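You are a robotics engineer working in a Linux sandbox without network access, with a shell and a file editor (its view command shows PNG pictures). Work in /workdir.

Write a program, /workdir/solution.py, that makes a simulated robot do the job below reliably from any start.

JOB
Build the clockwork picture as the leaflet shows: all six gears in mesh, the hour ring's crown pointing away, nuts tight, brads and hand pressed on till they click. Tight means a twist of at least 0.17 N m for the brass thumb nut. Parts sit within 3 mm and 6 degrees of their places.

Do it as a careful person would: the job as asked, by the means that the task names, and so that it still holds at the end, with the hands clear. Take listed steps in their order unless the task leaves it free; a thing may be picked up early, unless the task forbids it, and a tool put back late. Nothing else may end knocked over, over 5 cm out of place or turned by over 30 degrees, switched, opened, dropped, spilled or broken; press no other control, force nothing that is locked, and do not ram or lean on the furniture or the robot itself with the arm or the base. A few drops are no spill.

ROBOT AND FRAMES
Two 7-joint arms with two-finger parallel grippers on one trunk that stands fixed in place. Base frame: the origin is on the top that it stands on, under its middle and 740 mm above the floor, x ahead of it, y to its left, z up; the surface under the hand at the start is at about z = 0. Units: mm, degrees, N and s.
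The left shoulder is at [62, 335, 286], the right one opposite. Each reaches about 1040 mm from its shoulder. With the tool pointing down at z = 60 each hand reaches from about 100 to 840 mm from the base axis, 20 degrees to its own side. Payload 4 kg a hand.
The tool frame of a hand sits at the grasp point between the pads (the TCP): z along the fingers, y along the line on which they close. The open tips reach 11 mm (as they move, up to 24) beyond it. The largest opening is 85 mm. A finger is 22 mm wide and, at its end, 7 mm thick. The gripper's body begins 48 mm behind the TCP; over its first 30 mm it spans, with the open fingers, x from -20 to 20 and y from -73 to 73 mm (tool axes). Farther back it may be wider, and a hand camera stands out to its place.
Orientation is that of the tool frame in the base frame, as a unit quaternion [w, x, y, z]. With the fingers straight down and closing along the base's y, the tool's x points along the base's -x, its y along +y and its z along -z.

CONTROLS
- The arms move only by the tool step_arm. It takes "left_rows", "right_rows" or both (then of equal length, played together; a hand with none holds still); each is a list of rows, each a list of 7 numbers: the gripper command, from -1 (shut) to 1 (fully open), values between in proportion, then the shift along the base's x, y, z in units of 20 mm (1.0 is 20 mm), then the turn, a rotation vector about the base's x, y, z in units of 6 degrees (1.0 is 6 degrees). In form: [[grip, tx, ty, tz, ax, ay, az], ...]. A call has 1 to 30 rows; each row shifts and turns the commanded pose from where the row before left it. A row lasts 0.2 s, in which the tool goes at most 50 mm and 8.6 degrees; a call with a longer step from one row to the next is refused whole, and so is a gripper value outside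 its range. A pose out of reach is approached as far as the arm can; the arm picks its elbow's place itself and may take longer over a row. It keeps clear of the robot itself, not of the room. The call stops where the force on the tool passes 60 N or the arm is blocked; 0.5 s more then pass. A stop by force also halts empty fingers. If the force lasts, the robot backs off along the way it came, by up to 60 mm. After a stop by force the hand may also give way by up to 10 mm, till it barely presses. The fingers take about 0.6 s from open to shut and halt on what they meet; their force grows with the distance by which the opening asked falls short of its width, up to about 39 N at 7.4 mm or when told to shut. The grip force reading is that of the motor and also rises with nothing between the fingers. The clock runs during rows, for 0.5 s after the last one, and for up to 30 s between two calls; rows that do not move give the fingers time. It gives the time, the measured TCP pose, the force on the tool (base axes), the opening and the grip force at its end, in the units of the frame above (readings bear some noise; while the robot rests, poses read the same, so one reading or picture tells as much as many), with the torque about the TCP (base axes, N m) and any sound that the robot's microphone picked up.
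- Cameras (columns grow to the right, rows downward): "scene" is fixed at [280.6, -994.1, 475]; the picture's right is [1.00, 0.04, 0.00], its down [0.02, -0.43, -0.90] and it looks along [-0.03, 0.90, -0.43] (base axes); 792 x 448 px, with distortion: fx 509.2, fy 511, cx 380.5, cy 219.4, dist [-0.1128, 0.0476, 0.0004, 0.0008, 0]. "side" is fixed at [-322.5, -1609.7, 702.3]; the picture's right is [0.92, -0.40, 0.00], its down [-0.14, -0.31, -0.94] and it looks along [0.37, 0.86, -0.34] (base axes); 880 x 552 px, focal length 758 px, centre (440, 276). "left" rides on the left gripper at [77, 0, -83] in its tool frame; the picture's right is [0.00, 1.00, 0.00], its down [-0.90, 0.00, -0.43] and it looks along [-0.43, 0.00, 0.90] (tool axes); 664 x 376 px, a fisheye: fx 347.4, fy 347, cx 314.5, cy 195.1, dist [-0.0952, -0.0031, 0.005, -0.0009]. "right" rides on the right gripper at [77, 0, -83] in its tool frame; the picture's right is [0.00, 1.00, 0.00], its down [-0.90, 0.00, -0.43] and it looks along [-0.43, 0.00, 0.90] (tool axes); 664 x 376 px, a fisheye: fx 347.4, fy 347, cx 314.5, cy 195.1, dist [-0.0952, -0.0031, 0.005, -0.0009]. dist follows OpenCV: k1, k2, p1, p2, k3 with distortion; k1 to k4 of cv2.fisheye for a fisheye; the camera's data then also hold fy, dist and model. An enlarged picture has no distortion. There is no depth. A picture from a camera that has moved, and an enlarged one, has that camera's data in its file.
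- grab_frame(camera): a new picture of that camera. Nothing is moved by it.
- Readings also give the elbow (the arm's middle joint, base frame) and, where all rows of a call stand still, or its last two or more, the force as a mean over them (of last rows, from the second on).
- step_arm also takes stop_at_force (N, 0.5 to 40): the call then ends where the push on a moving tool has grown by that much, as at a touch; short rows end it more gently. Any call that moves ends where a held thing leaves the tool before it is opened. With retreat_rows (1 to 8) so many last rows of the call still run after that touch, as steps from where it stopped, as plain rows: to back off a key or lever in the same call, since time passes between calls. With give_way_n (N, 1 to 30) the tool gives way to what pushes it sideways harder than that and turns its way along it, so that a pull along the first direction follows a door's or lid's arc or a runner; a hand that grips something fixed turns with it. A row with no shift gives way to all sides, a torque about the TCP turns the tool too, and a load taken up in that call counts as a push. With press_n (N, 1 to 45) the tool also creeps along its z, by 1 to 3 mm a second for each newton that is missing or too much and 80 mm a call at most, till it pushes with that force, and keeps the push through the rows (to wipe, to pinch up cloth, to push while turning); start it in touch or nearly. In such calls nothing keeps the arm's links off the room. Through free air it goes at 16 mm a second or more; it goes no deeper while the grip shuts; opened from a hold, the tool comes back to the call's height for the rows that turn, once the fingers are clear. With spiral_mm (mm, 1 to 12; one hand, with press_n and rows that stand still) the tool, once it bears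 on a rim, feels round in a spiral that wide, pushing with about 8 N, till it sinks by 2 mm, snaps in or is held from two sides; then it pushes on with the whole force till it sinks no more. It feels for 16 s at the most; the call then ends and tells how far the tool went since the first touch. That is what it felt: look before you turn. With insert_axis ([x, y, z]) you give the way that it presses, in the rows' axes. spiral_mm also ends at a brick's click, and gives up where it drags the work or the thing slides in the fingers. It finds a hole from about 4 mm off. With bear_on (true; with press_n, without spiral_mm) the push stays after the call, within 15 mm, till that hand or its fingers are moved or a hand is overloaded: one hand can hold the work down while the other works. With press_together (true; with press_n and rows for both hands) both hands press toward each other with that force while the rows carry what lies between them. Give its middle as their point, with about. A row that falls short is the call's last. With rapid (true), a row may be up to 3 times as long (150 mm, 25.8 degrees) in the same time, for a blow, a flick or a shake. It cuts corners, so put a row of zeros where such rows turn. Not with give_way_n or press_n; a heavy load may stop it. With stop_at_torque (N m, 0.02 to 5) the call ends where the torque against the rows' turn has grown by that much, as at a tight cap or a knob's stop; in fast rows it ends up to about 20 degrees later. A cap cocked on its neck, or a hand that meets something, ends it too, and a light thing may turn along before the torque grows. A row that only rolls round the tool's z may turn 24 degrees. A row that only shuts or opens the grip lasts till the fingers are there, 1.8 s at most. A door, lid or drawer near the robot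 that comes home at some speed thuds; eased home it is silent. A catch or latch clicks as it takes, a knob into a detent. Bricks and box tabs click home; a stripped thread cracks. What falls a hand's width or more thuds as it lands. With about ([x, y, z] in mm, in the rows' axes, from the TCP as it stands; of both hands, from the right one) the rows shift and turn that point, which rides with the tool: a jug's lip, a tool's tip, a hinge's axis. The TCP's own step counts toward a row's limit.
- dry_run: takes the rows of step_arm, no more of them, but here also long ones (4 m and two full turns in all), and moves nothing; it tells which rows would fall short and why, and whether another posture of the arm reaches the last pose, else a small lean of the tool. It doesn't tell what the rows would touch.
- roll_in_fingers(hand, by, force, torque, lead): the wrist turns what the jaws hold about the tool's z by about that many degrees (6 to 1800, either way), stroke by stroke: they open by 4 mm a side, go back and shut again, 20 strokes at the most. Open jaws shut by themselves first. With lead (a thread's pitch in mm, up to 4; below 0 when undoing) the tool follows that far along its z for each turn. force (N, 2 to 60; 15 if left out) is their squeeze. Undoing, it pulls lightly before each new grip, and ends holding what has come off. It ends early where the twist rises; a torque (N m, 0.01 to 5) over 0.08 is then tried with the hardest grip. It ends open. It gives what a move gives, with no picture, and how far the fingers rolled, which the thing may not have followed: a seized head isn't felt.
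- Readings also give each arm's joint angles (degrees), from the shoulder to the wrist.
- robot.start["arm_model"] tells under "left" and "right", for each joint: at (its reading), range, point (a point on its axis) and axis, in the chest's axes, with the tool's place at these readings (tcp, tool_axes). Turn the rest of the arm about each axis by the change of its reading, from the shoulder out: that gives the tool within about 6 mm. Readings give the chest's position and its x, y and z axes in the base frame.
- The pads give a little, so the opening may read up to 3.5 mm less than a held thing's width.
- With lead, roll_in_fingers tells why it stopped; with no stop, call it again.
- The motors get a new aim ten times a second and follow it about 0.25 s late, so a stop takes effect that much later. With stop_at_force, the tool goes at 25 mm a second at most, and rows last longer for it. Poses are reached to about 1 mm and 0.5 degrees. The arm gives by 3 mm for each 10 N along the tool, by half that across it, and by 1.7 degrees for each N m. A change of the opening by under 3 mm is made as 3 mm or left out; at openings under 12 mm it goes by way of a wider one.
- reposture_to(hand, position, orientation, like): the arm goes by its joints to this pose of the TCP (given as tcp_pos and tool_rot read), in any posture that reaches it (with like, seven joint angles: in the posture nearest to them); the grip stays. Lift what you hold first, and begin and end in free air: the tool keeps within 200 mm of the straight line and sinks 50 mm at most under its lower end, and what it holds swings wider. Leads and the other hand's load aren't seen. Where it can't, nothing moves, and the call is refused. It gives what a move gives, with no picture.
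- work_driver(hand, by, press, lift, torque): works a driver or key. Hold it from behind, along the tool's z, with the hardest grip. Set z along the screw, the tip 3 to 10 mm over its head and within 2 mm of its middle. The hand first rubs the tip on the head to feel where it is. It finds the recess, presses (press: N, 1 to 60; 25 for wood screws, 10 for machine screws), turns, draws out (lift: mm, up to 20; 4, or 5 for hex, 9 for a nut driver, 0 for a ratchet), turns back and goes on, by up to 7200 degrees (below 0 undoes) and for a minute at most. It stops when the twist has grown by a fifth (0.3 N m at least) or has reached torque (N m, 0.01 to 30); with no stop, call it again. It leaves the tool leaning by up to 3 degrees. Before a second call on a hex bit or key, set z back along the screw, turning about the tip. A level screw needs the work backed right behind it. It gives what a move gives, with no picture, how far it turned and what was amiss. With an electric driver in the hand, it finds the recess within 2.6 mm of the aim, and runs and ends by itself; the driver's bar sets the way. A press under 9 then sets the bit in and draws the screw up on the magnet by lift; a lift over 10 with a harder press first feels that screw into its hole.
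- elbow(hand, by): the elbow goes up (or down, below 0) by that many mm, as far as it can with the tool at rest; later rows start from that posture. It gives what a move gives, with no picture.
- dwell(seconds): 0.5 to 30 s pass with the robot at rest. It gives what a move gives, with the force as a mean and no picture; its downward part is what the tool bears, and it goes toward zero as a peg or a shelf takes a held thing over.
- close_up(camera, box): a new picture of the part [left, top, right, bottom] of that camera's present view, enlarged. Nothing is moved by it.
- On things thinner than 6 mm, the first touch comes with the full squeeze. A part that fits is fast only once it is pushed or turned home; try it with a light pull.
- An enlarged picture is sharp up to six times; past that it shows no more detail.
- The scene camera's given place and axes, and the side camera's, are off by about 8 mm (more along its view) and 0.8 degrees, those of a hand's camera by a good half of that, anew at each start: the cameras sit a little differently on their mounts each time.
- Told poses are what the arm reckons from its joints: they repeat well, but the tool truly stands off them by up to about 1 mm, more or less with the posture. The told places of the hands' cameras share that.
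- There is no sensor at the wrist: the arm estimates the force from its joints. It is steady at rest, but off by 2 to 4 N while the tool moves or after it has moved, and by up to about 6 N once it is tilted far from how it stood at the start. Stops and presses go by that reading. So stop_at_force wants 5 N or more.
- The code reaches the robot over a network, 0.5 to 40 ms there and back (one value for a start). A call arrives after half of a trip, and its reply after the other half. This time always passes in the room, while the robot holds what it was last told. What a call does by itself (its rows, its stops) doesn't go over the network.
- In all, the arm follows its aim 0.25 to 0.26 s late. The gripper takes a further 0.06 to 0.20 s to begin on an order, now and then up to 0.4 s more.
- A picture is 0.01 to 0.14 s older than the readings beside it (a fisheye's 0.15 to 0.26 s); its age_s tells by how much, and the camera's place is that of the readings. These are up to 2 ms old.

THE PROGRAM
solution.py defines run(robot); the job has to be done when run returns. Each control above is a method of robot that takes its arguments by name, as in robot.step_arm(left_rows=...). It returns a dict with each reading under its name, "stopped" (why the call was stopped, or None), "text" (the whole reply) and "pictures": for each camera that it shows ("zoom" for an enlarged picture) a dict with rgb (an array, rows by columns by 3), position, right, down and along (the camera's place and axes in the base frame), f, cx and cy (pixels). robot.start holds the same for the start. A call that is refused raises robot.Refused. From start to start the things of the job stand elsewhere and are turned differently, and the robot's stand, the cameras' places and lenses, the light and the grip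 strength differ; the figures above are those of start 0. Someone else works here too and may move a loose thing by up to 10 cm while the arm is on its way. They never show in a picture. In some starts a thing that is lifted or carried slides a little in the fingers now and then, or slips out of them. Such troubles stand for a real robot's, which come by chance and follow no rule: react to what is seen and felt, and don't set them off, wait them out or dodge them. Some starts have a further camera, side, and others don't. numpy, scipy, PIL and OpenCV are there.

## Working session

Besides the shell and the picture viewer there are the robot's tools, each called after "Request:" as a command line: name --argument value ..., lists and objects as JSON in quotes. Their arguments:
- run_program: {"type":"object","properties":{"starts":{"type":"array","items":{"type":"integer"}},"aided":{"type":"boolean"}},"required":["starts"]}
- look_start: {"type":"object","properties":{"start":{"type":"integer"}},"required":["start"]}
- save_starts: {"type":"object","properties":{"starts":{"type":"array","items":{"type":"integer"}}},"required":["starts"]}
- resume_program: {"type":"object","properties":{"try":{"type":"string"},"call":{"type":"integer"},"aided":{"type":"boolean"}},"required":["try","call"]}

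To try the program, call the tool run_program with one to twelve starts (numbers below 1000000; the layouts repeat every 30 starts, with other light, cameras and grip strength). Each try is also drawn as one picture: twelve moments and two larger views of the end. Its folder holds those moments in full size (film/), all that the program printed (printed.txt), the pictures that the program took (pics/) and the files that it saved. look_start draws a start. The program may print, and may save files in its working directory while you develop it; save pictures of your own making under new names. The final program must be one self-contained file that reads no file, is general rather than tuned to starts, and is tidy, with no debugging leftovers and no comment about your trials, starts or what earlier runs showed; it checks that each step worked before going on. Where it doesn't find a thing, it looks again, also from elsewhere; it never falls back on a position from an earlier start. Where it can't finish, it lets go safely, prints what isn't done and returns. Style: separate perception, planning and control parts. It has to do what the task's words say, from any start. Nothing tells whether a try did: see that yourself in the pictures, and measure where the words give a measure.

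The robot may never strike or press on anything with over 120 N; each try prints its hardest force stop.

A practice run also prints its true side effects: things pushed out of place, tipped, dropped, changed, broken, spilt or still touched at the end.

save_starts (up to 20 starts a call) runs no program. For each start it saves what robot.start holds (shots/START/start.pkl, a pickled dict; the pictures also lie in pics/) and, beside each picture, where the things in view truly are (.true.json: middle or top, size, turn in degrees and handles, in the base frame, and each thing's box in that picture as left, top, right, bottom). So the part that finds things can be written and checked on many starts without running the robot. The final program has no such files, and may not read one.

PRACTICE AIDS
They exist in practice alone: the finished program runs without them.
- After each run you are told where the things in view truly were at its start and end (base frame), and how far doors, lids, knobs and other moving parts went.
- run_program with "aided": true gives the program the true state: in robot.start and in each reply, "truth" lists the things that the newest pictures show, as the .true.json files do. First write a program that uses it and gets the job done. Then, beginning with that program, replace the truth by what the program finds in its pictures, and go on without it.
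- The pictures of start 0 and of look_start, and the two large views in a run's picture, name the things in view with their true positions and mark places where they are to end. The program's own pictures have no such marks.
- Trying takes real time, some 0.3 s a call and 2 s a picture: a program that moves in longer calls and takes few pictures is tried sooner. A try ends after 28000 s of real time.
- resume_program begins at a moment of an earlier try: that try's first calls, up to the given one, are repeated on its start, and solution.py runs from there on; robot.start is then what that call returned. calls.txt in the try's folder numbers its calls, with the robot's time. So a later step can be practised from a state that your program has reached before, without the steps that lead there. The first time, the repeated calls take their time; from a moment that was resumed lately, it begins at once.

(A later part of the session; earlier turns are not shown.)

```bash
cd /workdir; ls -R runs/002_start4; head -30 runs/002_start4/printed.txt | cut -c1-400; cat runs/002_start4/calls.txt
```

```text
runs/002_start4:
calls.txt
film
film.png
pics
printed.txt
solution.py

runs/002_start4/film:
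00_0s.png
01_0s.png
02_0s.png
03_0s.png
04_0s.png
05_0s.png
06_3s.png
07_3s.png
08_3s.png
09_3s.png
10_3s.png
11_3s.png

runs/002_start4/pics:
000_left.json
000_left.png
000_right.json
000_right.png
000_scene.json
000_scene.png
000_side.json
000_side.png
002_zoom.json
002_zoom.png
003_zoom.json
003_zoom.png
004_zoom.json
004_zoom.png
005_zoom.json
005_zoom.png
006_zoom.json
006_zoom.png
007_zoom.json
007_zoom.png
008_zoom.json
008_zoom.png
009_zoom.json
009_zoom.png
010_zoom.json
010_zoom.png
011_zoom.json
011_zoom.png
clock: 2.9
left_tcp_pos: [352.9, 396.4, 282.0]
left_tool_rot: [0.002, 0.0, 1.0, -0.002]
left_wrist_force: [-1.7, -1.2, -1.1]
left_torque: [0.19, -0.23, 0.08]
left_opening: 85.0
left_finger_force: 0.1
left_joint angles: [-85.3, 14.2, -84.9, 108.9, 14.8, 70.3, 175.5]
left_elbow: [57.0, 427.9, 694.8]
right_tcp_pos: [396.3, -422.1, 313.2]
right_tool_rot: [0.001, 0.0, 1.0, 0.001]
right_wrist_force: [0.7, 0.8, 0.5]
right_torque: [-0.42, 0.25, 0.01]
right_opening: 85.0
right_finger_force: 0.0
right_joint angles: [-74.5, 32.9, -93.6, 97.4, 32.9, 85.6, 157.5]
right_elbow: [108.1, -548.2, 641.9]
left joints allow a turn about the tool's z of: [60.0, -360.0]
right joints allow a turn about the tool's z of: [360.0, -50.0]
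chest position: [-0.2, 0.1, 285.8]
chest axes: [[1.0, 0.0, 0.0], [0.0, 1.0, 0.0], [0.0, 0.0, 1.0]]
dict_keys(['stopped', 'text', 'clock', 'left_tcp_pos', 'left_tool_rot', 'left_wrist_force', 'left_torque', 'left_opening', 'left_finger_force', 'left_joint angles', 'left_elbow', 'right_tcp_pos', 'right_tool_rot', 'right_wrist_force', 'right_torque', 'right_opening', 'right_finger_force', 'right_joint angles', 'right_elbow', "left joints allow a turn about the tool's z of", "right joints allow a t
2.56 times; it has an f, cx and cy of its own
{'position': array([ -89.2,   -9.6, 1112.3]), 'right': array([ 0.0128, -0.9999,  0.    ]), 'down': array([-0.9268, -0.0119, -0.3754]), 'along': array([ 0.3754,  0.0048, -0.9269]), 'f': 1426.7, 'cx': 338.2, 'cy': 573.2, 'age_s': 0.051, 'rgb': (447, 792, 3)}
6.64 times; it has an f, cx and cy of its own
{'position': array([ -89.2,   -9.6, 1112.3]), 'right': array([ 0.0128, -0.9999,  0.    ]), 'down': array([-0.9268, -0.0119, -0.3754]), 'along': array([ 0.3754,  0.0048, -0.9269]), 'f': 3699.8, 'cx': 602.8, 'cy': 1342.9, 'age_s': 0.091, 'rgb': (447, 792, 3)}
6.60 times; it has an f, cx and cy of its own
{'position': array([ -89.2,   -9.6, 1112.3]), 'right': array([ 0.0128, -0.9999,  0.    ]), 'down': array([-0.9268, -0.0119, -0.3754]), 'along': array([ 0.3754,  0.0048, -0.9269]), 'f': 3675.7, 'cx': -110.9, 'cy': 1303.3, 'age_s': 0.065, 'rgb': (447, 792, 3)}
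6.74 times; it has an f, cx and cy of its own
{'position': array([ -89.2,   -9.6, 1112.3]), 'right': array([ 0.0128, -0.9999,  0.    ]), 'down': array([-0.9268, -0.0119, -0.3754]), 'along': array([ 0.3754,  0.0048, -0.9269]), 'f': 3754.0, 'cx': 604.3, 'cy': 1083.4, 'age_s': 0.115, 'rgb': (447, 792, 3)}
1 2.9 s step_arm
2 3.0 s close_up
3 3.0 s close_up
4 3.0 s close_up
5 3.1 s close_up
6 3.1 s close_up
7 3.2 s close_up
8 3.2 s close_up
9 3.3 s close_up
10 3.3 s close_up
11 3.4 s close_up
```

```bash
cd /workdir; python3 -c "
import cv2,numpy as np
ims=[cv2.imread(f'runs/002_start4/pics/{s:03d}_zoom.png') for s in range(3,9)]
cv2.imwrite('pics/m.png',np.vstack([np.hstack(ims[i:i+2]) for i in (0,2,4)]))
ims=[cv2.imread(f'runs/002_start4/pics/{s:03d}_zoom.png') for s in (2,9,10,11)]
cv2.imwrite('pics/m2.png',np.vstack([np.hstack(ims[i:i+2]) for i in (0,2)]))
"
```

```text
(no output)
```

View /workdir/pics/m.png

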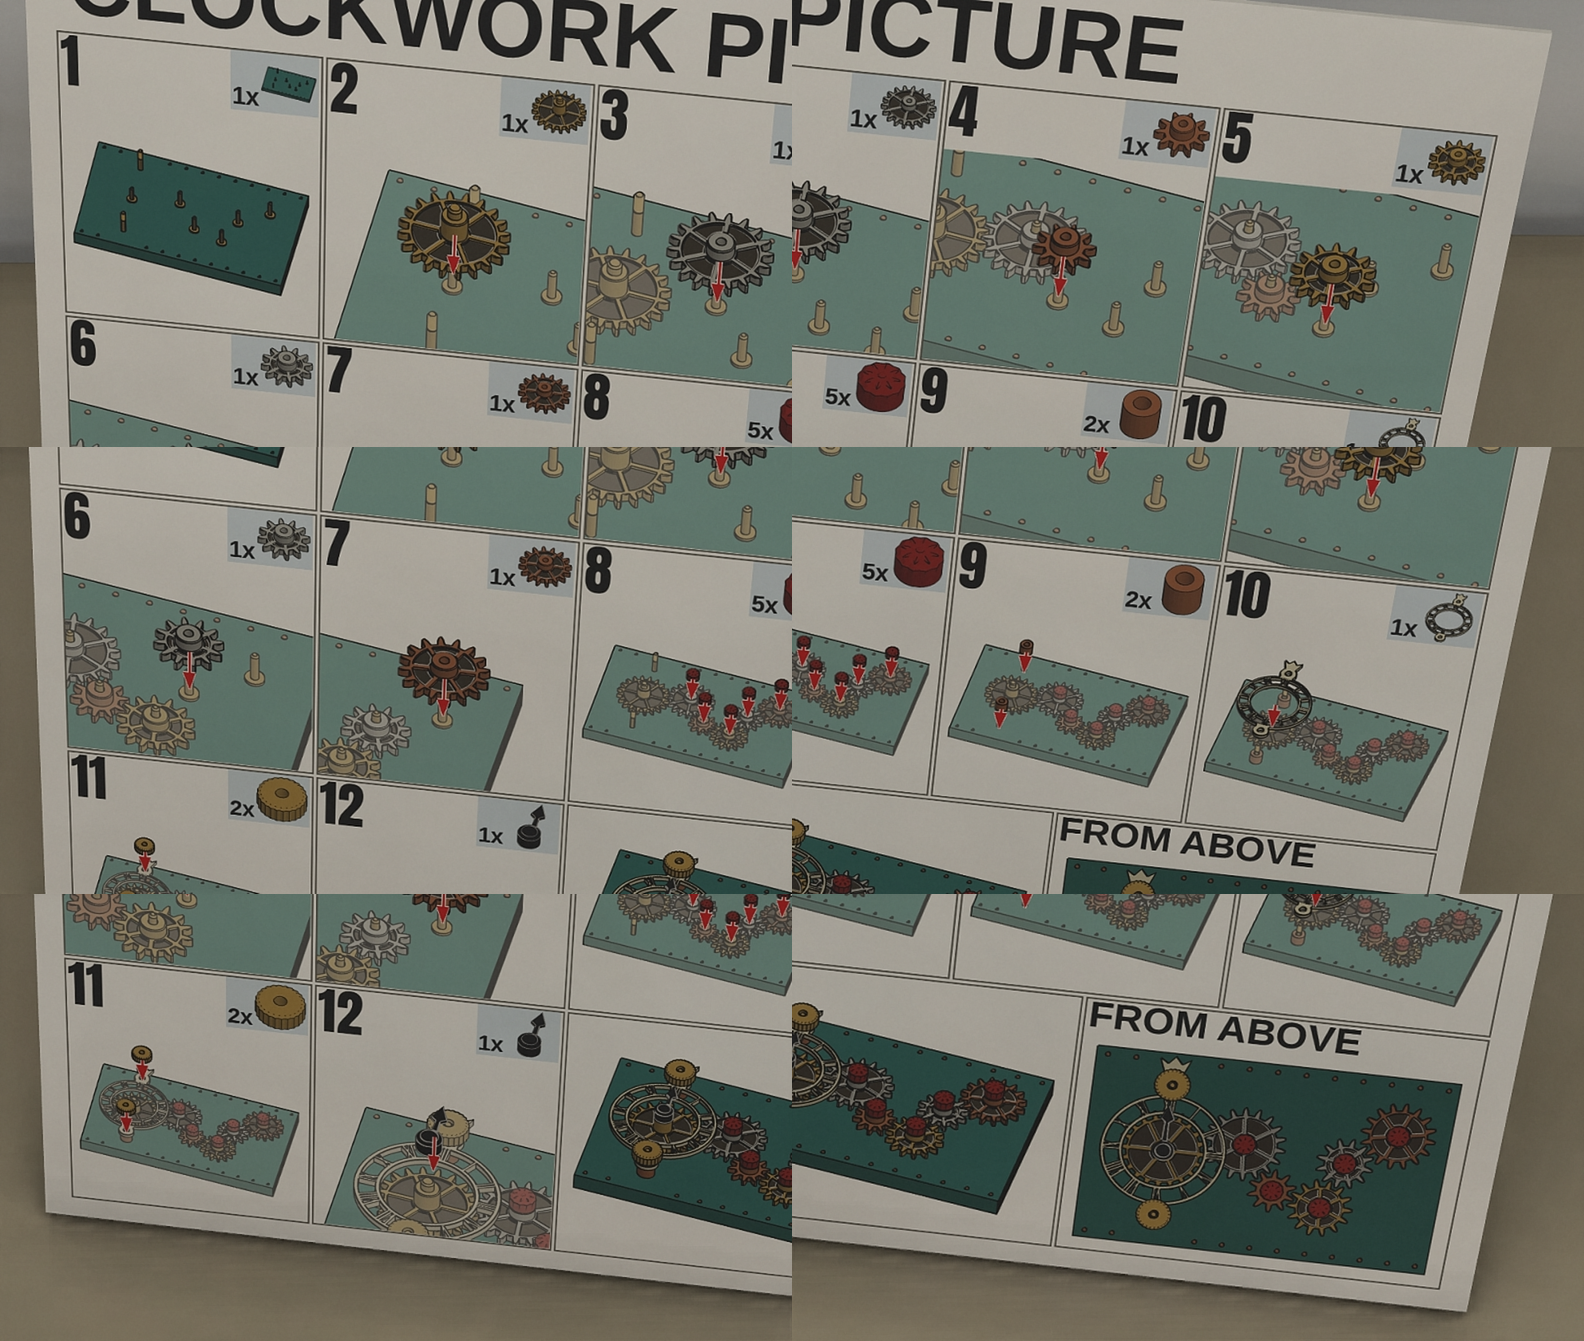

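View /workdir/pics/m2.png

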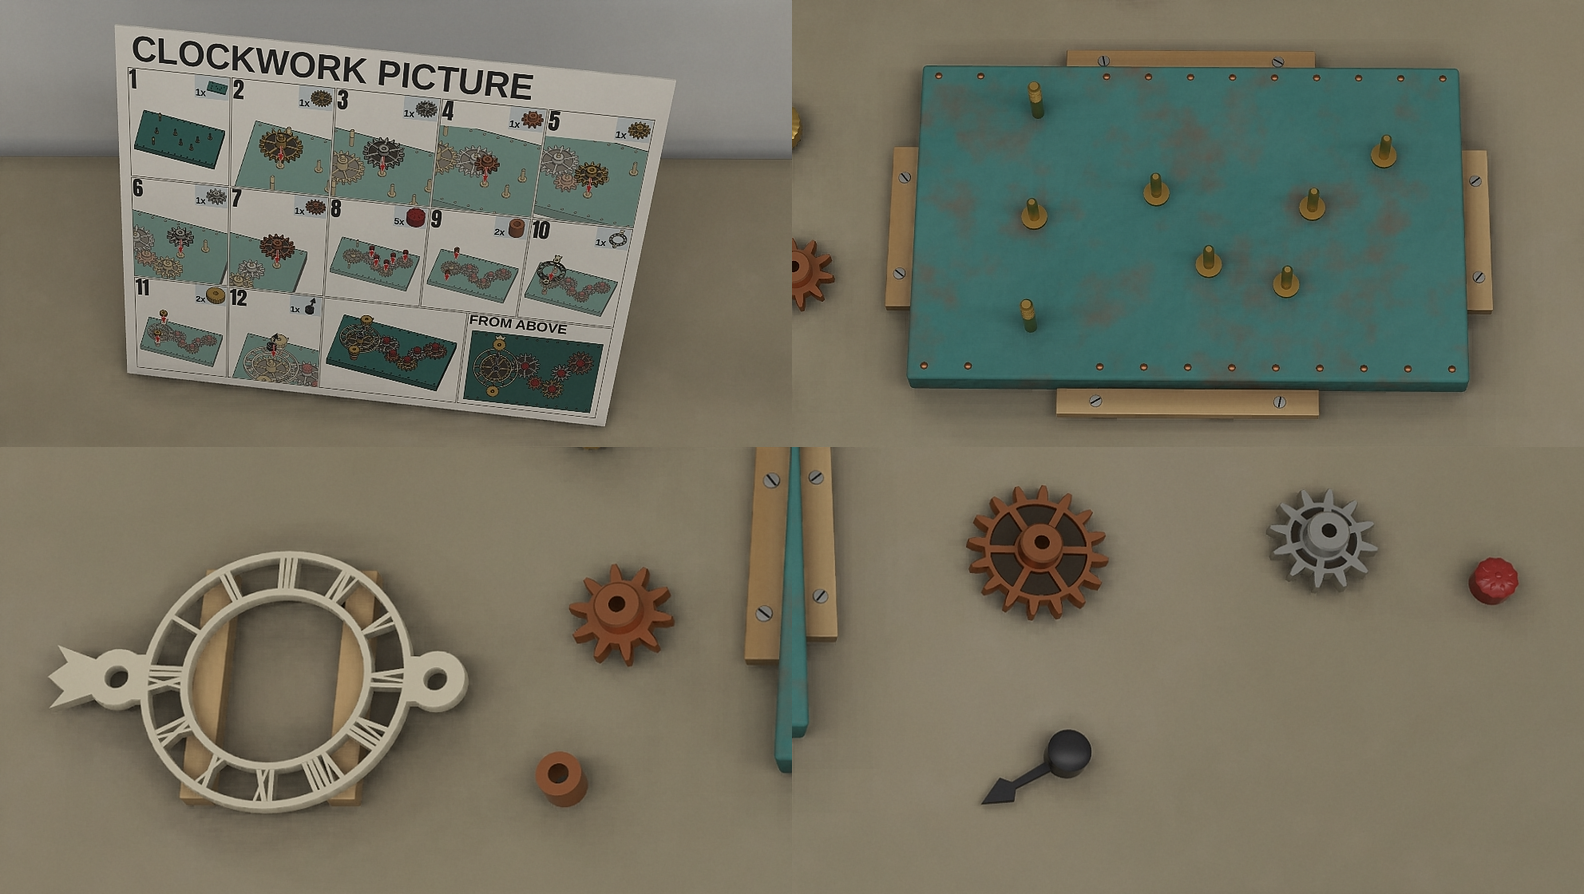

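View /workdir/runs/002_start4/film.png

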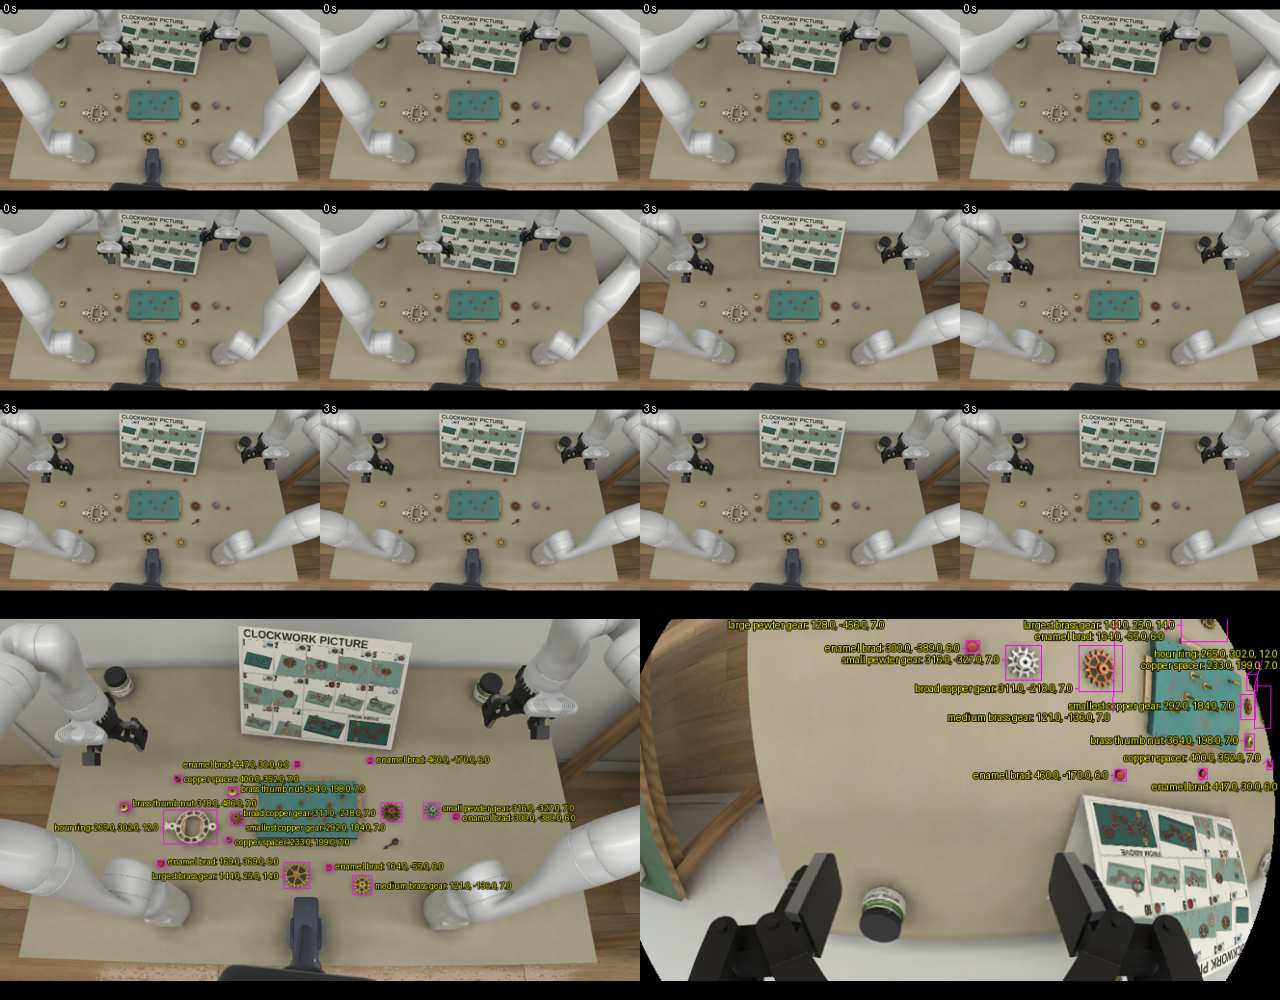

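```bash
cd /workdir; python3 -c "
import cv2,numpy as np
ims=[cv2.imread(f'shots/{s}/pics/000_scene.png') for s in range(6,10)]
cv2.imwrite('pics/m.png',np.vstack([np.hstack(ims[i:i+2]) for i in (0,2)]))
"
python3 -c "
import json,glob,pickle,collections,numpy as np
P=collections.defaultdict(list)
for s in range(10):
    seen={}
    for f in sorted(glob.glob(f'shots/{s}/pics/*.true.json')):
        for t in json.load(open(f))['things']:
            seen[(t['name'],tuple(t.get('centre',t.get('top',[]))))]=t
    d=pickle.load(open(f'shots/{s}/start.pkl','rb'))
    print('START',s,d['left_tcp_pos'],d['right_tcp_pos'],d['left_joint angles'],d['right_joint angles'],list(d['pictures']),len(seen), d['pictures']['scene']['position'])
    for k,t in sorted(seen.items()):
        P[k[0]].append((s,int(k[1][0]),int(k[1][1]))+((int(t['yaw']),) if 'ring' in k[0] else ()))
for k,v in P.items(): print(k,v)
"
```

```text
START 0 [366.0, 87.3, 338.8] [479.3, -354.9, 301.1] [24.4, 12.0, -17.4, 87.7, 3.6, 80.9, 137.9] [44.2, 27.6, 73.9, 90.4, -26.7, 82.2, -148.5] ['scene', 'right', 'left', 'side'] 16 [ 280.6 -994.1  475. ]
START 1 [444.8, 311.3, 312.1] [454.1, -72.7, 276.9] [-48.9, 32.9, -84.4, 91.6, 32.8, 85.6, 142.7] [14.6, 26.3, -28.8, 81.5, 12.8, 75.3, 135.9] ['scene', 'right', 'left', 'side'] 16 [ 171.    84.7 1111.1]
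START 2 [419.9, 187.3, 269.3] [486.1, -243.2, 266.9] [-5.6, 16.3, -34.9, 97.8, 9.9, 68.9, 148.1] [-25.4, 29.8, -57.7, 89.3, 25.7, 75.2, 144.5] ['scene', 'right', 'left', 'side'] 16 [ -52.3   63.3 1073.4]
START 3 [416.3, 626.6, 270.3] [376.3, 7.4, 279.8] [-28.6, 23.0, 16.8, 84.9, -6.8, 73.0, -133.8] [46.2, 22.4, -0.7, 83.5, 0.3, 74.2, 133.0] ['scene', 'right', 'left', 'side'] 16 [-554.5 -479.6  456.5]
START 4 [432.4, 156.2, 281.6] [476.2, -262.4, 312.7] [-2.2, 19.5, -37.2, 92.0, 12.2, 72.6, 143.0] [-35.6, 34.6, -77.6, 85.2, 33.8, 87.0, 138.5] ['scene', 'right', 'left', 'side'] 16 [ -89.2   -9.6 1112.3]
START 5 [435.7, 148.6, 346.1] [440.2, -131.6, 265.3] [-0.2, 17.9, -36.1, 81.5, 10.4, 84.0, 144.2] [2.0, 22.8, -36.5, 90.8, 14.1, 71.1, 139.2] ['scene', 'right', 'left', 'side'] 16 [ 81.5 938.6 552.1]
START 6 [473.6, 265.3, 278.2] [436.4, -145.1, 283.5] [-20.9, 21.9, -42.0, 90.9, 15.1, 73.0, 156.3] [-1.6, 20.9, -38.8, 90.2, 13.5, 73.7, 140.8] ['scene', 'right', 'left', 'side'] 16 [ -38.6  203.5 1056.5]
START 7 [375.1, -23.6, 267.9] [457.9, -474.6, 262.5] [45.9, 24.4, -3.4, 82.6, 1.5, 73.0, 130.6] [10.6, 20.9, 42.9, 94.3, -14.8, 70.7, -144.6] ['scene', 'right', 'left', 'side'] 16 [  205.6 -1191.6   370.4]
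START 8 [376.4, 9.8, 250.0] [451.4, -602.4, 239.2] [39.7, 22.4, -7.8, 89.4, 3.2, 68.3, 131.8] [-21.6, 26.4, 20.4, 86.2, -9.6, 69.1, -136.5] ['scene', 'right', 'left', 'side'] 16 [669.5 607.2 463.5]
START 9 [417.4, 348.9, 300.8] [372.4, -53.4, 335.4] [115.6, -37.9, 80.4, 100.9, 37.4, 87.1, 140.1] [31.5, 15.4, -13.3, 83.7, 3.5, 81.3, 135.2] ['scene', 'right', 'left', 'side'] 16 [  87.8   57.5 1101.5]
brass thumb nut [(0, 128, 163), (0, 154, -18), (1, 126, 137), (1, 403, 425), (2, 305, 269), (2, 421, 300), (3, 115, 137), (3, 390, 466), (4, 318, 486), (4, 364, 198), (5, 271, 177), (5, 364, 340), (6, 159, 327), (6, 183, 14), (7, 135, 202), (7, 389, -7), (8, 161, 101), (8, 382, 214), (9, 265, 265), (9, 425, 230)]
broad copper gear [(0, 124, -430), (1, 327, -115), (2, 393, -456), (3, 304, -103), (4, 311, -218), (5, 369, -278), (6, 415, -400), (7, 276, -406), (8, 145, -181), (9, 483, -220)]
copper spacer [(0, 365, 150), (0, 390, 238), (1, 117, 224), (1, 421, 499), (2, 73, 101), (2, 189, 74), (3, 98, 402), (3, 278, 338), (4, 233, 199), (4, 400, 352), (5, 139, 221), (5, 251, 455), (6, 97, 62), (6, 407, 397), (7, 117, -35), (7, 117, 9), (8, 299, 94), (8, 463, -125), (9, 145, 208), (9, 165, 140)]
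enamel brad [(0, 107, -207), (0, 195, -236), (0, 243, -365), (0, 300, -287), (0, 419, 89), (1, 224, -64), (1, 228, -394), (1, 251, -109), (1, 351, 404), (1, 475, -15), (2, 158, -133), (2, 182, -270), (2, 201, -429), (2, 218, 323), (2, 224, -388), (3, 46, -242), (3, 148, 22), (3, 279, -178), (3, 325, 434), (3, 498, -51), (4, 164, -55), (4, 169, 369), (4, 300, -389), (4, 447, 30), (4, 460, -170), (5, 147, -278), (5, 161, 15), (5, 429, -173), (5, 536, -311), (5, 580, 271), (6, 107, -113), (6, 152, -41), (6, 155, -121), (6, 242, -187), (6, 438, -8), (7, 151, -420), (7, 195, -553), (7, 207, -293), (7, 234, -22), (7, 542, -508), (8, 279, -321), (8, 310, -380), (8, 393, -469), (8, 437, 7), (8, 460, -544), (9, 32, -108), (9, 198, 133), (9, 335, -320), (9, 407, -160), (9, 496, 446)]
hour ring [(0, 268, 202, -1), (1, 257, 406, -11), (2, 215, 202, 0), (3, 219, 451, 2), (4, 265, 302, 0), (5, 265, 302, 0), (6, 265, 302, 0), (7, 265, 102, 0), (8, 265, 202, 0), (9, 270, 403, -7)]
large pewter gear [(0, 414, -395), (1, 582, -130), (2, 63, -510), (3, 208, -110), (4, 128, -456), (5, 90, -144), (6, 130, -422), (7, 373, -683), (8, 79, -475), (9, 151, -51)]
largest brass gear [(0, 491, 263), (1, 428, 315), (2, 315, 161), (3, 360, 576), (4, 144, 25), (5, 379, 222), (6, 393, 180), (7, 398, 126), (8, 461, 197), (9, 438, 314)]
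medium brass gear [(0, 321, -429), (1, 389, -339), (2, 125, -12), (3, 29, -151), (4, 121, -136), (5, 230, -214), (6, 284, -259), (7, 250, -622), (8, 66, -174), (9, 218, -300)]
small pewter gear [(0, 483, -475), (1, 256, -272), (2, 302, -362), (3, 171, -280), (4, 316, -327), (5, 251, -308), (6, 102, -225), (7, 488, -581), (8, 492, -380), (9, 335, -163)]
smallest copper gear [(0, 270, 344), (1, 279, 269), (2, 491, 229), (3, 148, 310), (4, 292, 184), (5, 428, 346), (6, 478, 289), (7, 602, 37), (8, 375, 76), (9, 381, 392)]
```

View /workdir/pics/m.png

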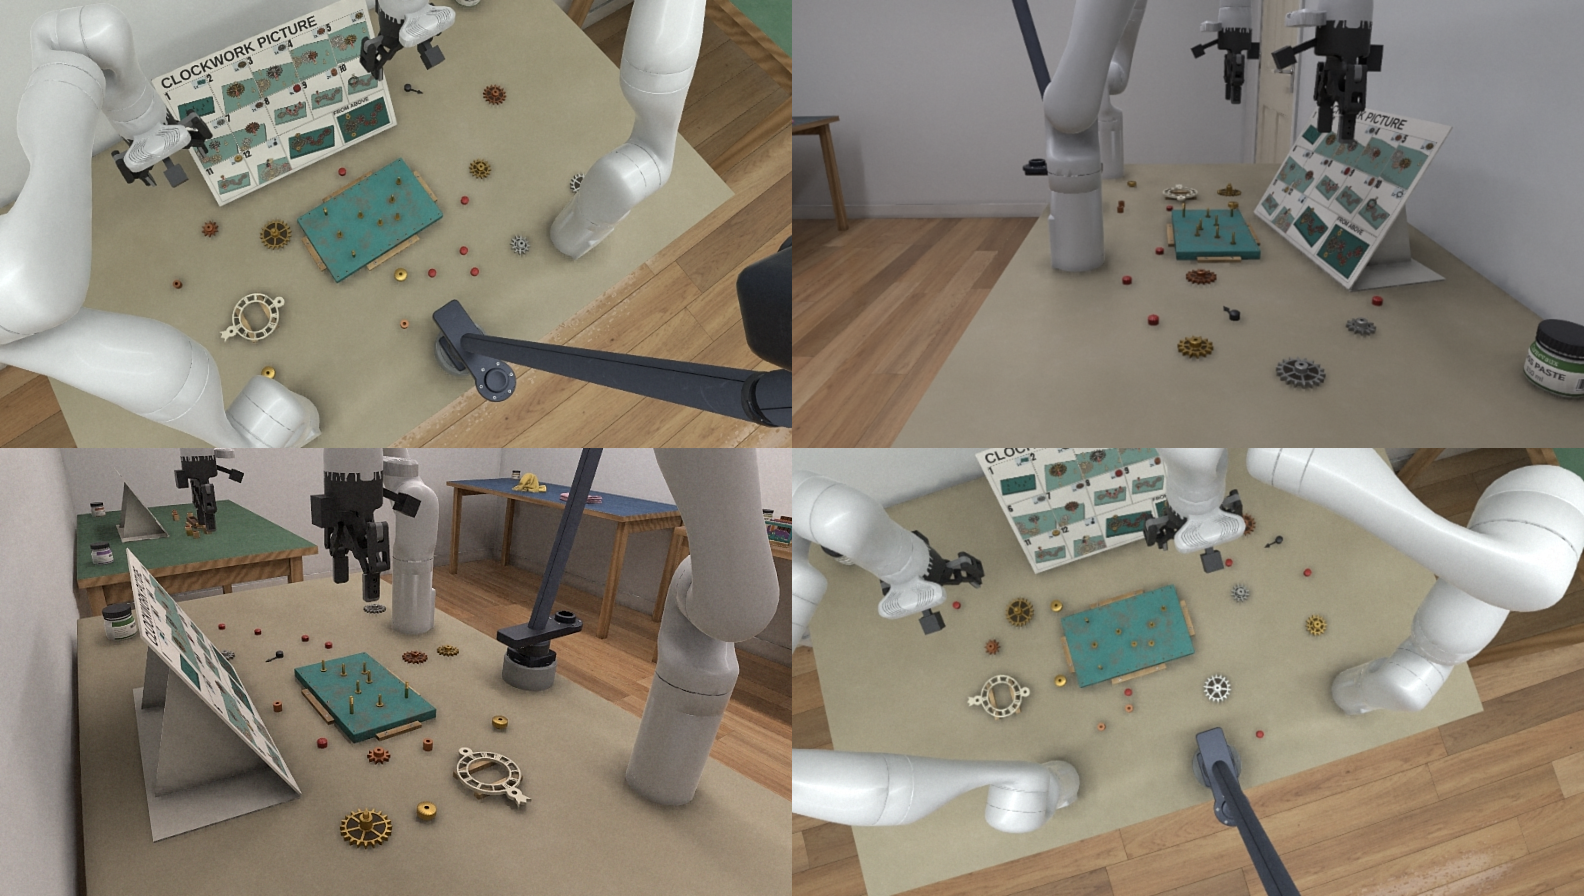

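```bash
mkdir -p /workdir/dev; cd /workdir; cat > dev/lib0.py <<'EOF'
import numpy as np, cv2, time
from scipy.spatial.transform import Rotation as Rot
R0=np.diag([-1.,1,-1])
def Rz(d): return Rot.from_euler('z',d,degrees=True).as_matrix()
def Ry(d): return Rot.from_euler('y',d,degrees=True).as_matrix()
def Rx(d): return Rot.from_euler('x',d,degrees=True).as_matrix()
def q2R(q): return Rot.from_quat([q[1],q[2],q[3],q[0]]).as_matrix()
def R2q(R):
    q=Rot.from_matrix(R).as_quat(); return [float(q[3]),float(q[0]),float(q[1]),float(q[2])]
def project(p,X):
    X=np.atleast_2d(X)-p['position']
    c=np.stack([X@p['right'],X@p['down'],X@p['along']],-1)
    x,y=c[:,0]/c[:,2],c[:,1]/c[:,2]
    if p.get('model')=='fisheye':
        r=np.hypot(c[:,0],c[:,1])+1e-9; th=np.arctan2(r,c[:,2]); k=p['dist']
        td=th*(1+k[0]*th**2+k[1]*th**4+k[2]*th**6+k[3]*th**8)
        x,y=c[:,0]/r*td,c[:,1]/r*td
    elif p.get('model')=='radial':
        k=p['dist']; r2=x*x+y*y; s=1+k[0]*r2+k[1]*r2*r2+k[4]*r2**3
        x,y=x*s+2*k[2]*x*y+k[3]*(r2+2*x*x), y*s+k[2]*(r2+2*y*y)+2*k[3]*x*y
    return np.stack([p['f']*x+p['cx'],p.get('fy',p['f'])*y+p['cy']],-1)
class Bot:
    def __init__(s,robot):
        s.r=robot; s.last=robot.start; s.g={'left':1,'right':1}; s.cam={}
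        for h in ('left','right'):
            if h in robot.start.get('pictures',{}):
                p=robot.start['pictures'][h]; P,R=s.pose(h)
                s.cam[h]=dict(p,rgb=None,position=R.T@(p['position']-P),right=R.T@p['right'],down=R.T@p['down'],along=R.T@p['along'])
    def pose(s,h): return np.array(s.last[h+'_tcp_pos']),q2R(s.last[h+'_tool_rot'])
    def show(s,h,tag=''):
        l=s.last; print(tag,h,'t',l['clock'],l[h+'_tcp_pos'],l[h+'_tool_rot'],'F',l[h+'_wrist_force'],'T',l[h+'_torque'],'op',l[h+'_opening'],l[h+'_finger_force'],'J',l[h+'_joint angles'],'STOP',l['stopped'])
        extra=[x for x in l['text'].split('\n') if not x.startswith(('left_','right_','left j','right j','chest','clock'))]
        if extra: print('    >>',extra)
    def step(s,h,rows,**kw):
        s.last=s.r.step_arm(**{h+'_rows':[[float(v) for v in r] for r in rows]},**kw); return s.last
    def move(s,h,pos=None,R=None,g=None,v=40,dyaw=None,hold=1,**kw):
        P,Rc=s.pose(h)
        if g is not None: s.g[h]=g
        d=np.zeros(3) if pos is None else np.array(pos,float)-P
        w=np.zeros(3) if R is None else Rot.from_matrix(R@Rc.T).as_rotvec(degrees=True)
        if dyaw is not None: w=np.array([0,0,dyaw],float)
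        n=int(max(1,np.ceil(np.linalg.norm(d)/v),np.ceil(np.linalg.norm(w)/8)))
        rows=[[s.g[h],*(d/n/20),*(w/n/6)]]*n+[[s.g[h],0,0,0,0,0,0]]*hold
        for i in range(0,len(rows),30):
            s.step(h,rows[i:i+30],**kw)
            if s.last['stopped']: break
        return s.last
    def view(s,h):
        P,R=s.pose(h); c=s.cam[h]
        return dict(c,position=P+R@c['position'],right=R@c['right'],down=R@c['down'],along=R@c['along'])
    def zoom(s,h,X,rad):
        v=s.view(h); X=np.array(X,float); uv=project(v,X)[0]; r=rad*v['f']/np.linalg.norm(X-v['position'])
        box=[max(0,uv[0]-r*1.76),max(0,uv[1]-r),min(664,uv[0]+r*1.76),min(376,uv[1]+r)]
        return s.r.close_up(camera=h,box=[int(b) for b in box])
EOF
cat > solution.py <<'EOF'
import sys,os; sys.path.insert(0,'/workdir/dev')
from lib0 import *
import pickle
def run(robot):
    print(os.getcwd(), [k for k in dir(robot) if not k.startswith('_')])
    b=Bot(robot); log=[]
    def rec(tag,h,r):
        log.append((tag,h,b.pose(h),list(r['pictures'].values())[0]))
    b.move('right',[330,-480,300],Rz(30)@R0); b.show('right')
    C=np.array([312,20,20.])
    for yaw,z in ((0,230),(0,130),(45,130),(90,130),(90,230),(135,130),(180,150),(180,90),(90,90),(0,90)):
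        R=Rz(yaw)@R0
        off=R@np.array([1.,0,0])
        P=C+off*(0.42*(z+63)-77); P[2]=z
        t=time.time()
        b.move('left',P,R); b.show('left',str(P)); print('move time',time.time()-t); t=time.time()
        r=robot.grab_frame(camera='left'); rec('full','left',r); print('pic time',time.time()-t); t=time.time()
        r=b.zoom('left',[312,60,25],45); rec('zoom','left',r); print('zoom time',time.time()-t, r['text'],{k:(v.shape if k=='rgb' else v) for k,v in r['pictures']['zoom'].items()})
        r=b.zoom('left',[305,-50,25],45); rec('zoom','left',r)
    pickle.dump(log,open('log.pkl','wb'))
EOF
```

```text
(no output)
```

Request:
run_program --starts '[4]' --aided true

```text
start 4: the program ran to its end; ended at 24 s after 41 calls; force stops 0; side effects: none; picture: runs/003_start4/film.png
truly, at the start (base frame, mm): largest brass gear middle [144.0, 25.0, 14.0], turned -136.0 degrees; large pewter gear middle [128.0, -456.0, 7.0], turned -116.0 degrees; smallest copper gear middle [292.0, 184.0, 7.0], turned -169.0 degrees; medium brass gear middle [121.0, -136.0, 7.0], turned -94.0 degrees; small pewter gear middle [316.0, -327.0, 7.0], turned 108.0 degrees; broad copper gear middle [311.0, -218.0, 7.0], turned -31.0 degrees; copper spacer middle [233.0, 199.0, 7.0], turned 161.0 degrees; copper spacer middle [400.0, 352.0, 7.0], turned -95.0 degrees; hour ring middle [265.0, 302.0, 12.0], turned 0.0 degrees; enamel brad middle [300.0, -389.0, 6.0], turned -167.0 degrees; enamel brad middle [164.0, -55.0, 6.0], turned -39.0 degrees; enamel brad middle [460.0, -170.0, 6.0], turned 146.0 degrees; enamel brad middle [447.0, 30.0, 6.0], turned -123.0 degrees; enamel brad middle [169.0, 369.0, 6.0], turned 131.0 degrees; brass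 thumb nut middle [318.0, 486.0, 7.0], turned 3.0 degrees; brass thumb nut middle [364.0, 198.0, 7.0], turned 39.0 degrees
truly, at the end (base frame, mm): largest brass gear middle [144.0, 25.0, 14.0], turned -136.0 degrees; large pewter gear middle [128.0, -456.0, 7.0], turned -116.0 degrees; smallest copper gear middle [292.0, 184.0, 7.0], turned -169.0 degrees; medium brass gear middle [121.0, -136.0, 7.0], turned -94.0 degrees; small pewter gear middle [316.0, -327.0, 7.0], turned 108.0 degrees; broad copper gear middle [311.0, -218.0, 7.0], turned -31.0 degrees; copper spacer middle [233.0, 199.0, 7.0], turned 161.0 degrees; copper spacer middle [400.0, 352.0, 7.0], turned -95.0 degrees; hour ring middle [265.0, 302.0, 12.0], turned 0.0 degrees; enamel brad middle [300.0, -389.0, 6.0], turned -167.0 degrees; enamel brad middle [164.0, -55.0, 6.0], turned -39.0 degrees; enamel brad middle [460.0, -170.0, 6.0], turned 146.0 degrees; enamel brad middle [447.0, 30.0, 6.0], turned -123.0 degrees; enamel brad middle [169.0, 369.0, 6.0], turned 131.0 degrees; brass thumb nut middle [318.0, 486.0, 7.0], turned 3.0 degrees; brass thumb nut middle [364.0, 198.0, 7.0], turned 39.0 degrees
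]), 'down': array([-0.6324,  0.6407,  0.4353]), 'along': array([-0.311 ,  0.3046, -0.9003]), 'f': 801.2, 'cx': 458.4, 'cy': 248.6, 'age_s': 0.174, 'rgb': (664, 664, 3)}
[324.46  20.   150.  ] left t 15.6 [325.1, 20.0, 150.2] [0.0, 1.0, 0.002, 0.0] F [-0.8, -0.6, -1.3] T [-0.06, -0.35, -0.03] op 85.0 0.1 J [56.4, 24.3, 9.7, 107.7, -5.3, 48.4, -44.3] STOP None
move time 0.8174464702606201
pic time 0.6641569137573242
zoom time 0.5010931491851807 2.42 times; it has an f, cx and cy of its own {'position': array([401.9,  21.6, 231.9]), 'right': array([ 2.3e-03, -1.0e+00,  8.0e-04]), 'down': array([-0.902 , -0.0018,  0.4318]), 'along': array([-0.4318, -0.0017, -0.902 ]), 'f': 842.0, 'cx': 509.3, 'cy': 366.1, 'age_s': 0.171, 'rgb': (664, 664, 3)}
[299.26  20.    90.  ] left t 16.9 [299.1, 20.5, 89.9] [-0.001, 1.0, 0.001, 0.0] F [0.6, -0.7, -0.3] T [0.08, -0.07, -0.11] op 85.0 0.1 J [58.2, 29.2, 8.2, 114.7, -6.7, 36.6, -45.7] STOP None
move time 0.5061464309692383
pic time 0.6189897060394287
zoom time 0.5314047336578369 1.49 times; it has an f, cx and cy of its own {'position': array([376.1,  21.8, 171.6]), 'right': array([ 1.5e-03, -1.0e+00, -1.0e-04]), 'down': array([-0.9019, -0.0014,  0.4319]), 'along': array([-4.319e-01, -6.000e-04, -9.019e-01]), 'f': 519.3, 'cx': 525.1, 'cy': 357.7, 'age_s': 0.165, 'rgb': (664, 664, 3)}
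[312.    32.74  90.  ] left t 20.1 [312.2, 32.5, 90.0] [0.001, -0.705, 0.709, 0.0] F [0.8, -1.3, -1.1] T [0.13, 0.1, -0.1] op 85.0 0.0 J [37.9, 30.4, -16.2, 114.3, 13.8, 37.1, 27.3] STOP None
move time 1.272709608078003
pic time 0.5748598575592041
zoom time 0.5634677410125732 1.80 times; it has an f, cx and cy of its own {'position': array([312.3, -44.9, 171.7]), 'right': array([-1.0e+00,  8.1e-03, -4.0e-04]), 'down': array([0.0071, 0.9022, 0.4312]), 'along': array([ 0.0039,  0.4312, -0.9022]), 'f': 624.2, 'cx': 322.5, 'cy': 198.4, 'age_s': 0.156, 'rgb': (664, 664, 3)}
[324.74  20.    90.  ] left t 23.4 [324.4, 19.5, 89.5] [-0.001, -0.001, 1.0, 0.0] F [-0.8, -1.3, -1.6] T [0.07, -0.05, -0.14] op 85.0 0.1 J [21.4, 38.2, -41.3, 110.3, 35.2, 44.9, 97.3] STOP None
move time 1.2729535102844238
pic time 0.7181186676025391
zoom time 0.5226998329162598 1.48 times; it has an f, cx and cy of its own {'position': array([247.1,  18.5, 171.4]), 'right': array([-0.0017,  1.    , -0.0015]), 'down': array([0.904 , 0.0022, 0.4275]), 'along': array([ 4.275e-01, -6.000e-04, -9.040e-01]), 'f': 513.0, 'cx': 123.4, 'cy': 354.4, 'age_s': 0.157, 'rgb': (664, 664, 3)}
```

```bash
cd /workdir; grep -v "zoom time\|pic time" runs/003_start4/printed.txt | cut -c1-260; ls runs/003_start4 runs/003_start4/pics | head -20; python3 -c "
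import cv2,numpy as np,pickle
L=pickle.load(open('runs/003_start4/log.pkl','rb'))
print([l[3]['rgb'].shape for l in L])
a=np.hstack([L[i][3]['rgb'] for i in (3,27)]); b=np.hstack([L[i][3]['rgb'] for i in (4,25)])
cv2.imwrite('pics/m.png',np.vstack([a,b])[:,:,::-1])
"
```

```text
/workdir/runs/003_start4 ['Refused', 'start']
 right t 2.3 [329.5, -480.5, 300.4] [-0.001, -0.256, 0.967, 0.0] F [1.3, 0.2, -0.4] T [-0.27, 0.28, 0.07] op 85.0 0.1 J [-83.5, 53.1, -117.5, 105.2, 46.4, 101.5, 174.2] STOP None
[265.94  20.   230.  ] left t 4.3 [264.8, 19.6, 229.8] [0.0, 0.0, 1.0, 0.001] F [0.5, -1.3, -0.9] T [0.25, 0.15, -0.12] op 85.0 0.1 J [23.6, 18.5, -42.5, 105.0, 14.1, 61.9, 108.7] STOP None
move time 0.8416078090667725
[307.94  20.   130.  ] left t 5.8 [308.5, 19.8, 130.3] [0.0, 0.0, 1.0, 0.0] F [-0.6, -1.5, -1.1] T [0.17, -0.14, -0.06] op 85.0 0.1 J [25.4, 30.4, -36.3, 109.8, 24.0, 47.5, 105.5] STOP None
move time 0.580162525177002
[309.12914647  17.12914647 130.        ] left t 7.8 [309.3, 17.2, 130.1] [0.003, -0.383, 0.924, -0.001] F [-0.3, 0.0, -1.3] T [-0.18, -0.01, 0.0] op 85.0 0.0 J [33.9, 27.9, -24.3, 109.9, 16.1, 45.3, 67.9] STOP None
move time 0.9273562431335449
[312.    15.94 130.  ] left t 9.9 [311.8, 16.6, 129.6] [-0.001, -0.707, 0.707, -0.001] F [-0.4, -1.5, -1.0] T [0.11, -0.13, -0.02] op 85.0 0.0 J [41.5, 26.5, -12.8, 109.9, 8.0, 44.3, 31.3] STOP None
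move time 0.8619728088378906
[312.   -26.06 230.  ] left t 11.4 [311.3, -25.9, 230.2] [-0.002, -0.707, 0.707, -0.002] F [-0.2, -1.2, 0.6] T [0.15, -0.02, -0.08] op 85.0 0.1 J [45.2, 22.0, -13.0, 94.5, 5.3, 63.9, 30.5] STOP None
move time 0.6357831954956055
[314.87085353  17.12914647 130.        ] left t 13.5 [315.7, 17.1, 129.4] [0.001, 0.924, -0.384, -0.003] F [-0.8, 0.1, -2.1] T [-0.07, -0.22, -0.1] op 85.0 0.1 J [48.8, 26.2, -2.0, 109.3, 0.9, 44.7, -6.2] STOP None
move time 0.8453667163848877
[324.46  20.   150.  ] left t 15.6 [325.1, 20.0, 150.2] [0.0, 1.0, 0.002, 0.0] F [-0.8, -0.6, -1.3] T [-0.06, -0.35, -0.03] op 85.0 0.1 J [56.4, 24.3, 9.7, 107.7, -5.3, 48.4, -44.3] STOP None
move time 0.8174464702606201
[299.26  20.    90.  ] left t 16.9 [299.1, 20.5, 89.9] [-0.001, 1.0, 0.001, 0.0] F [0.6, -0.7, -0.3] T [0.08, -0.07, -0.11] op 85.0 0.1 J [58.2, 29.2, 8.2, 114.7, -6.7, 36.6, -45.7] STOP None
move time 0.5061464309692383
[312.    32.74  90.  ] left t 20.1 [312.2, 32.5, 90.0] [0.001, -0.705, 0.709, 0.0] F [0.8, -1.3, -1.1] T [0.13, 0.1, -0.1] op 85.0 0.0 J [37.9, 30.4, -16.2, 114.3, 13.8, 37.1, 27.3] STOP None
move time 1.272709608078003
[324.74  20.    90.  ] left t 23.4 [324.4, 19.5, 89.5] [-0.001, -0.001, 1.0, 0.0] F [-0.8, -1.3, -1.6] T [0.07, -0.05, -0.14] op 85.0 0.1 J [21.4, 38.2, -41.3, 110.3, 35.2, 44.9, 97.3] STOP None
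move time 1.2729535102844238
runs/003_start4:
calls.txt
film
film.png
log.pkl
pics
printed.txt
solution.py

runs/003_start4/pics:
000_left.json
000_left.png
000_right.json
000_right.png
000_scene.json
000_scene.png
000_side.json
000_side.png
003_left.json
003_left.png
[(376, 664, 3), (664, 664, 3), (664, 664, 3), (376, 664, 3), (664, 664, 3), (664, 664, 3), (376, 664, 3), (664, 664, 3), (664, 664, 3), (376, 664, 3), (664, 664, 3), (664, 664, 3), (376, 664, 3), (664, 664, 3), (664, 664, 3), (376, 664, 3), (664, 664, 3), (664, 664, 3), (376, 664, 3), (664, 664, 3), (664, 664, 3), (376, 664, 3), (664, 664, 3), (664, 664, 3), (376, 664, 3), (664, 664, 3), (664, 664, 3), (376, 664, 3), (664, 664, 3), (664, 664, 3)]
```

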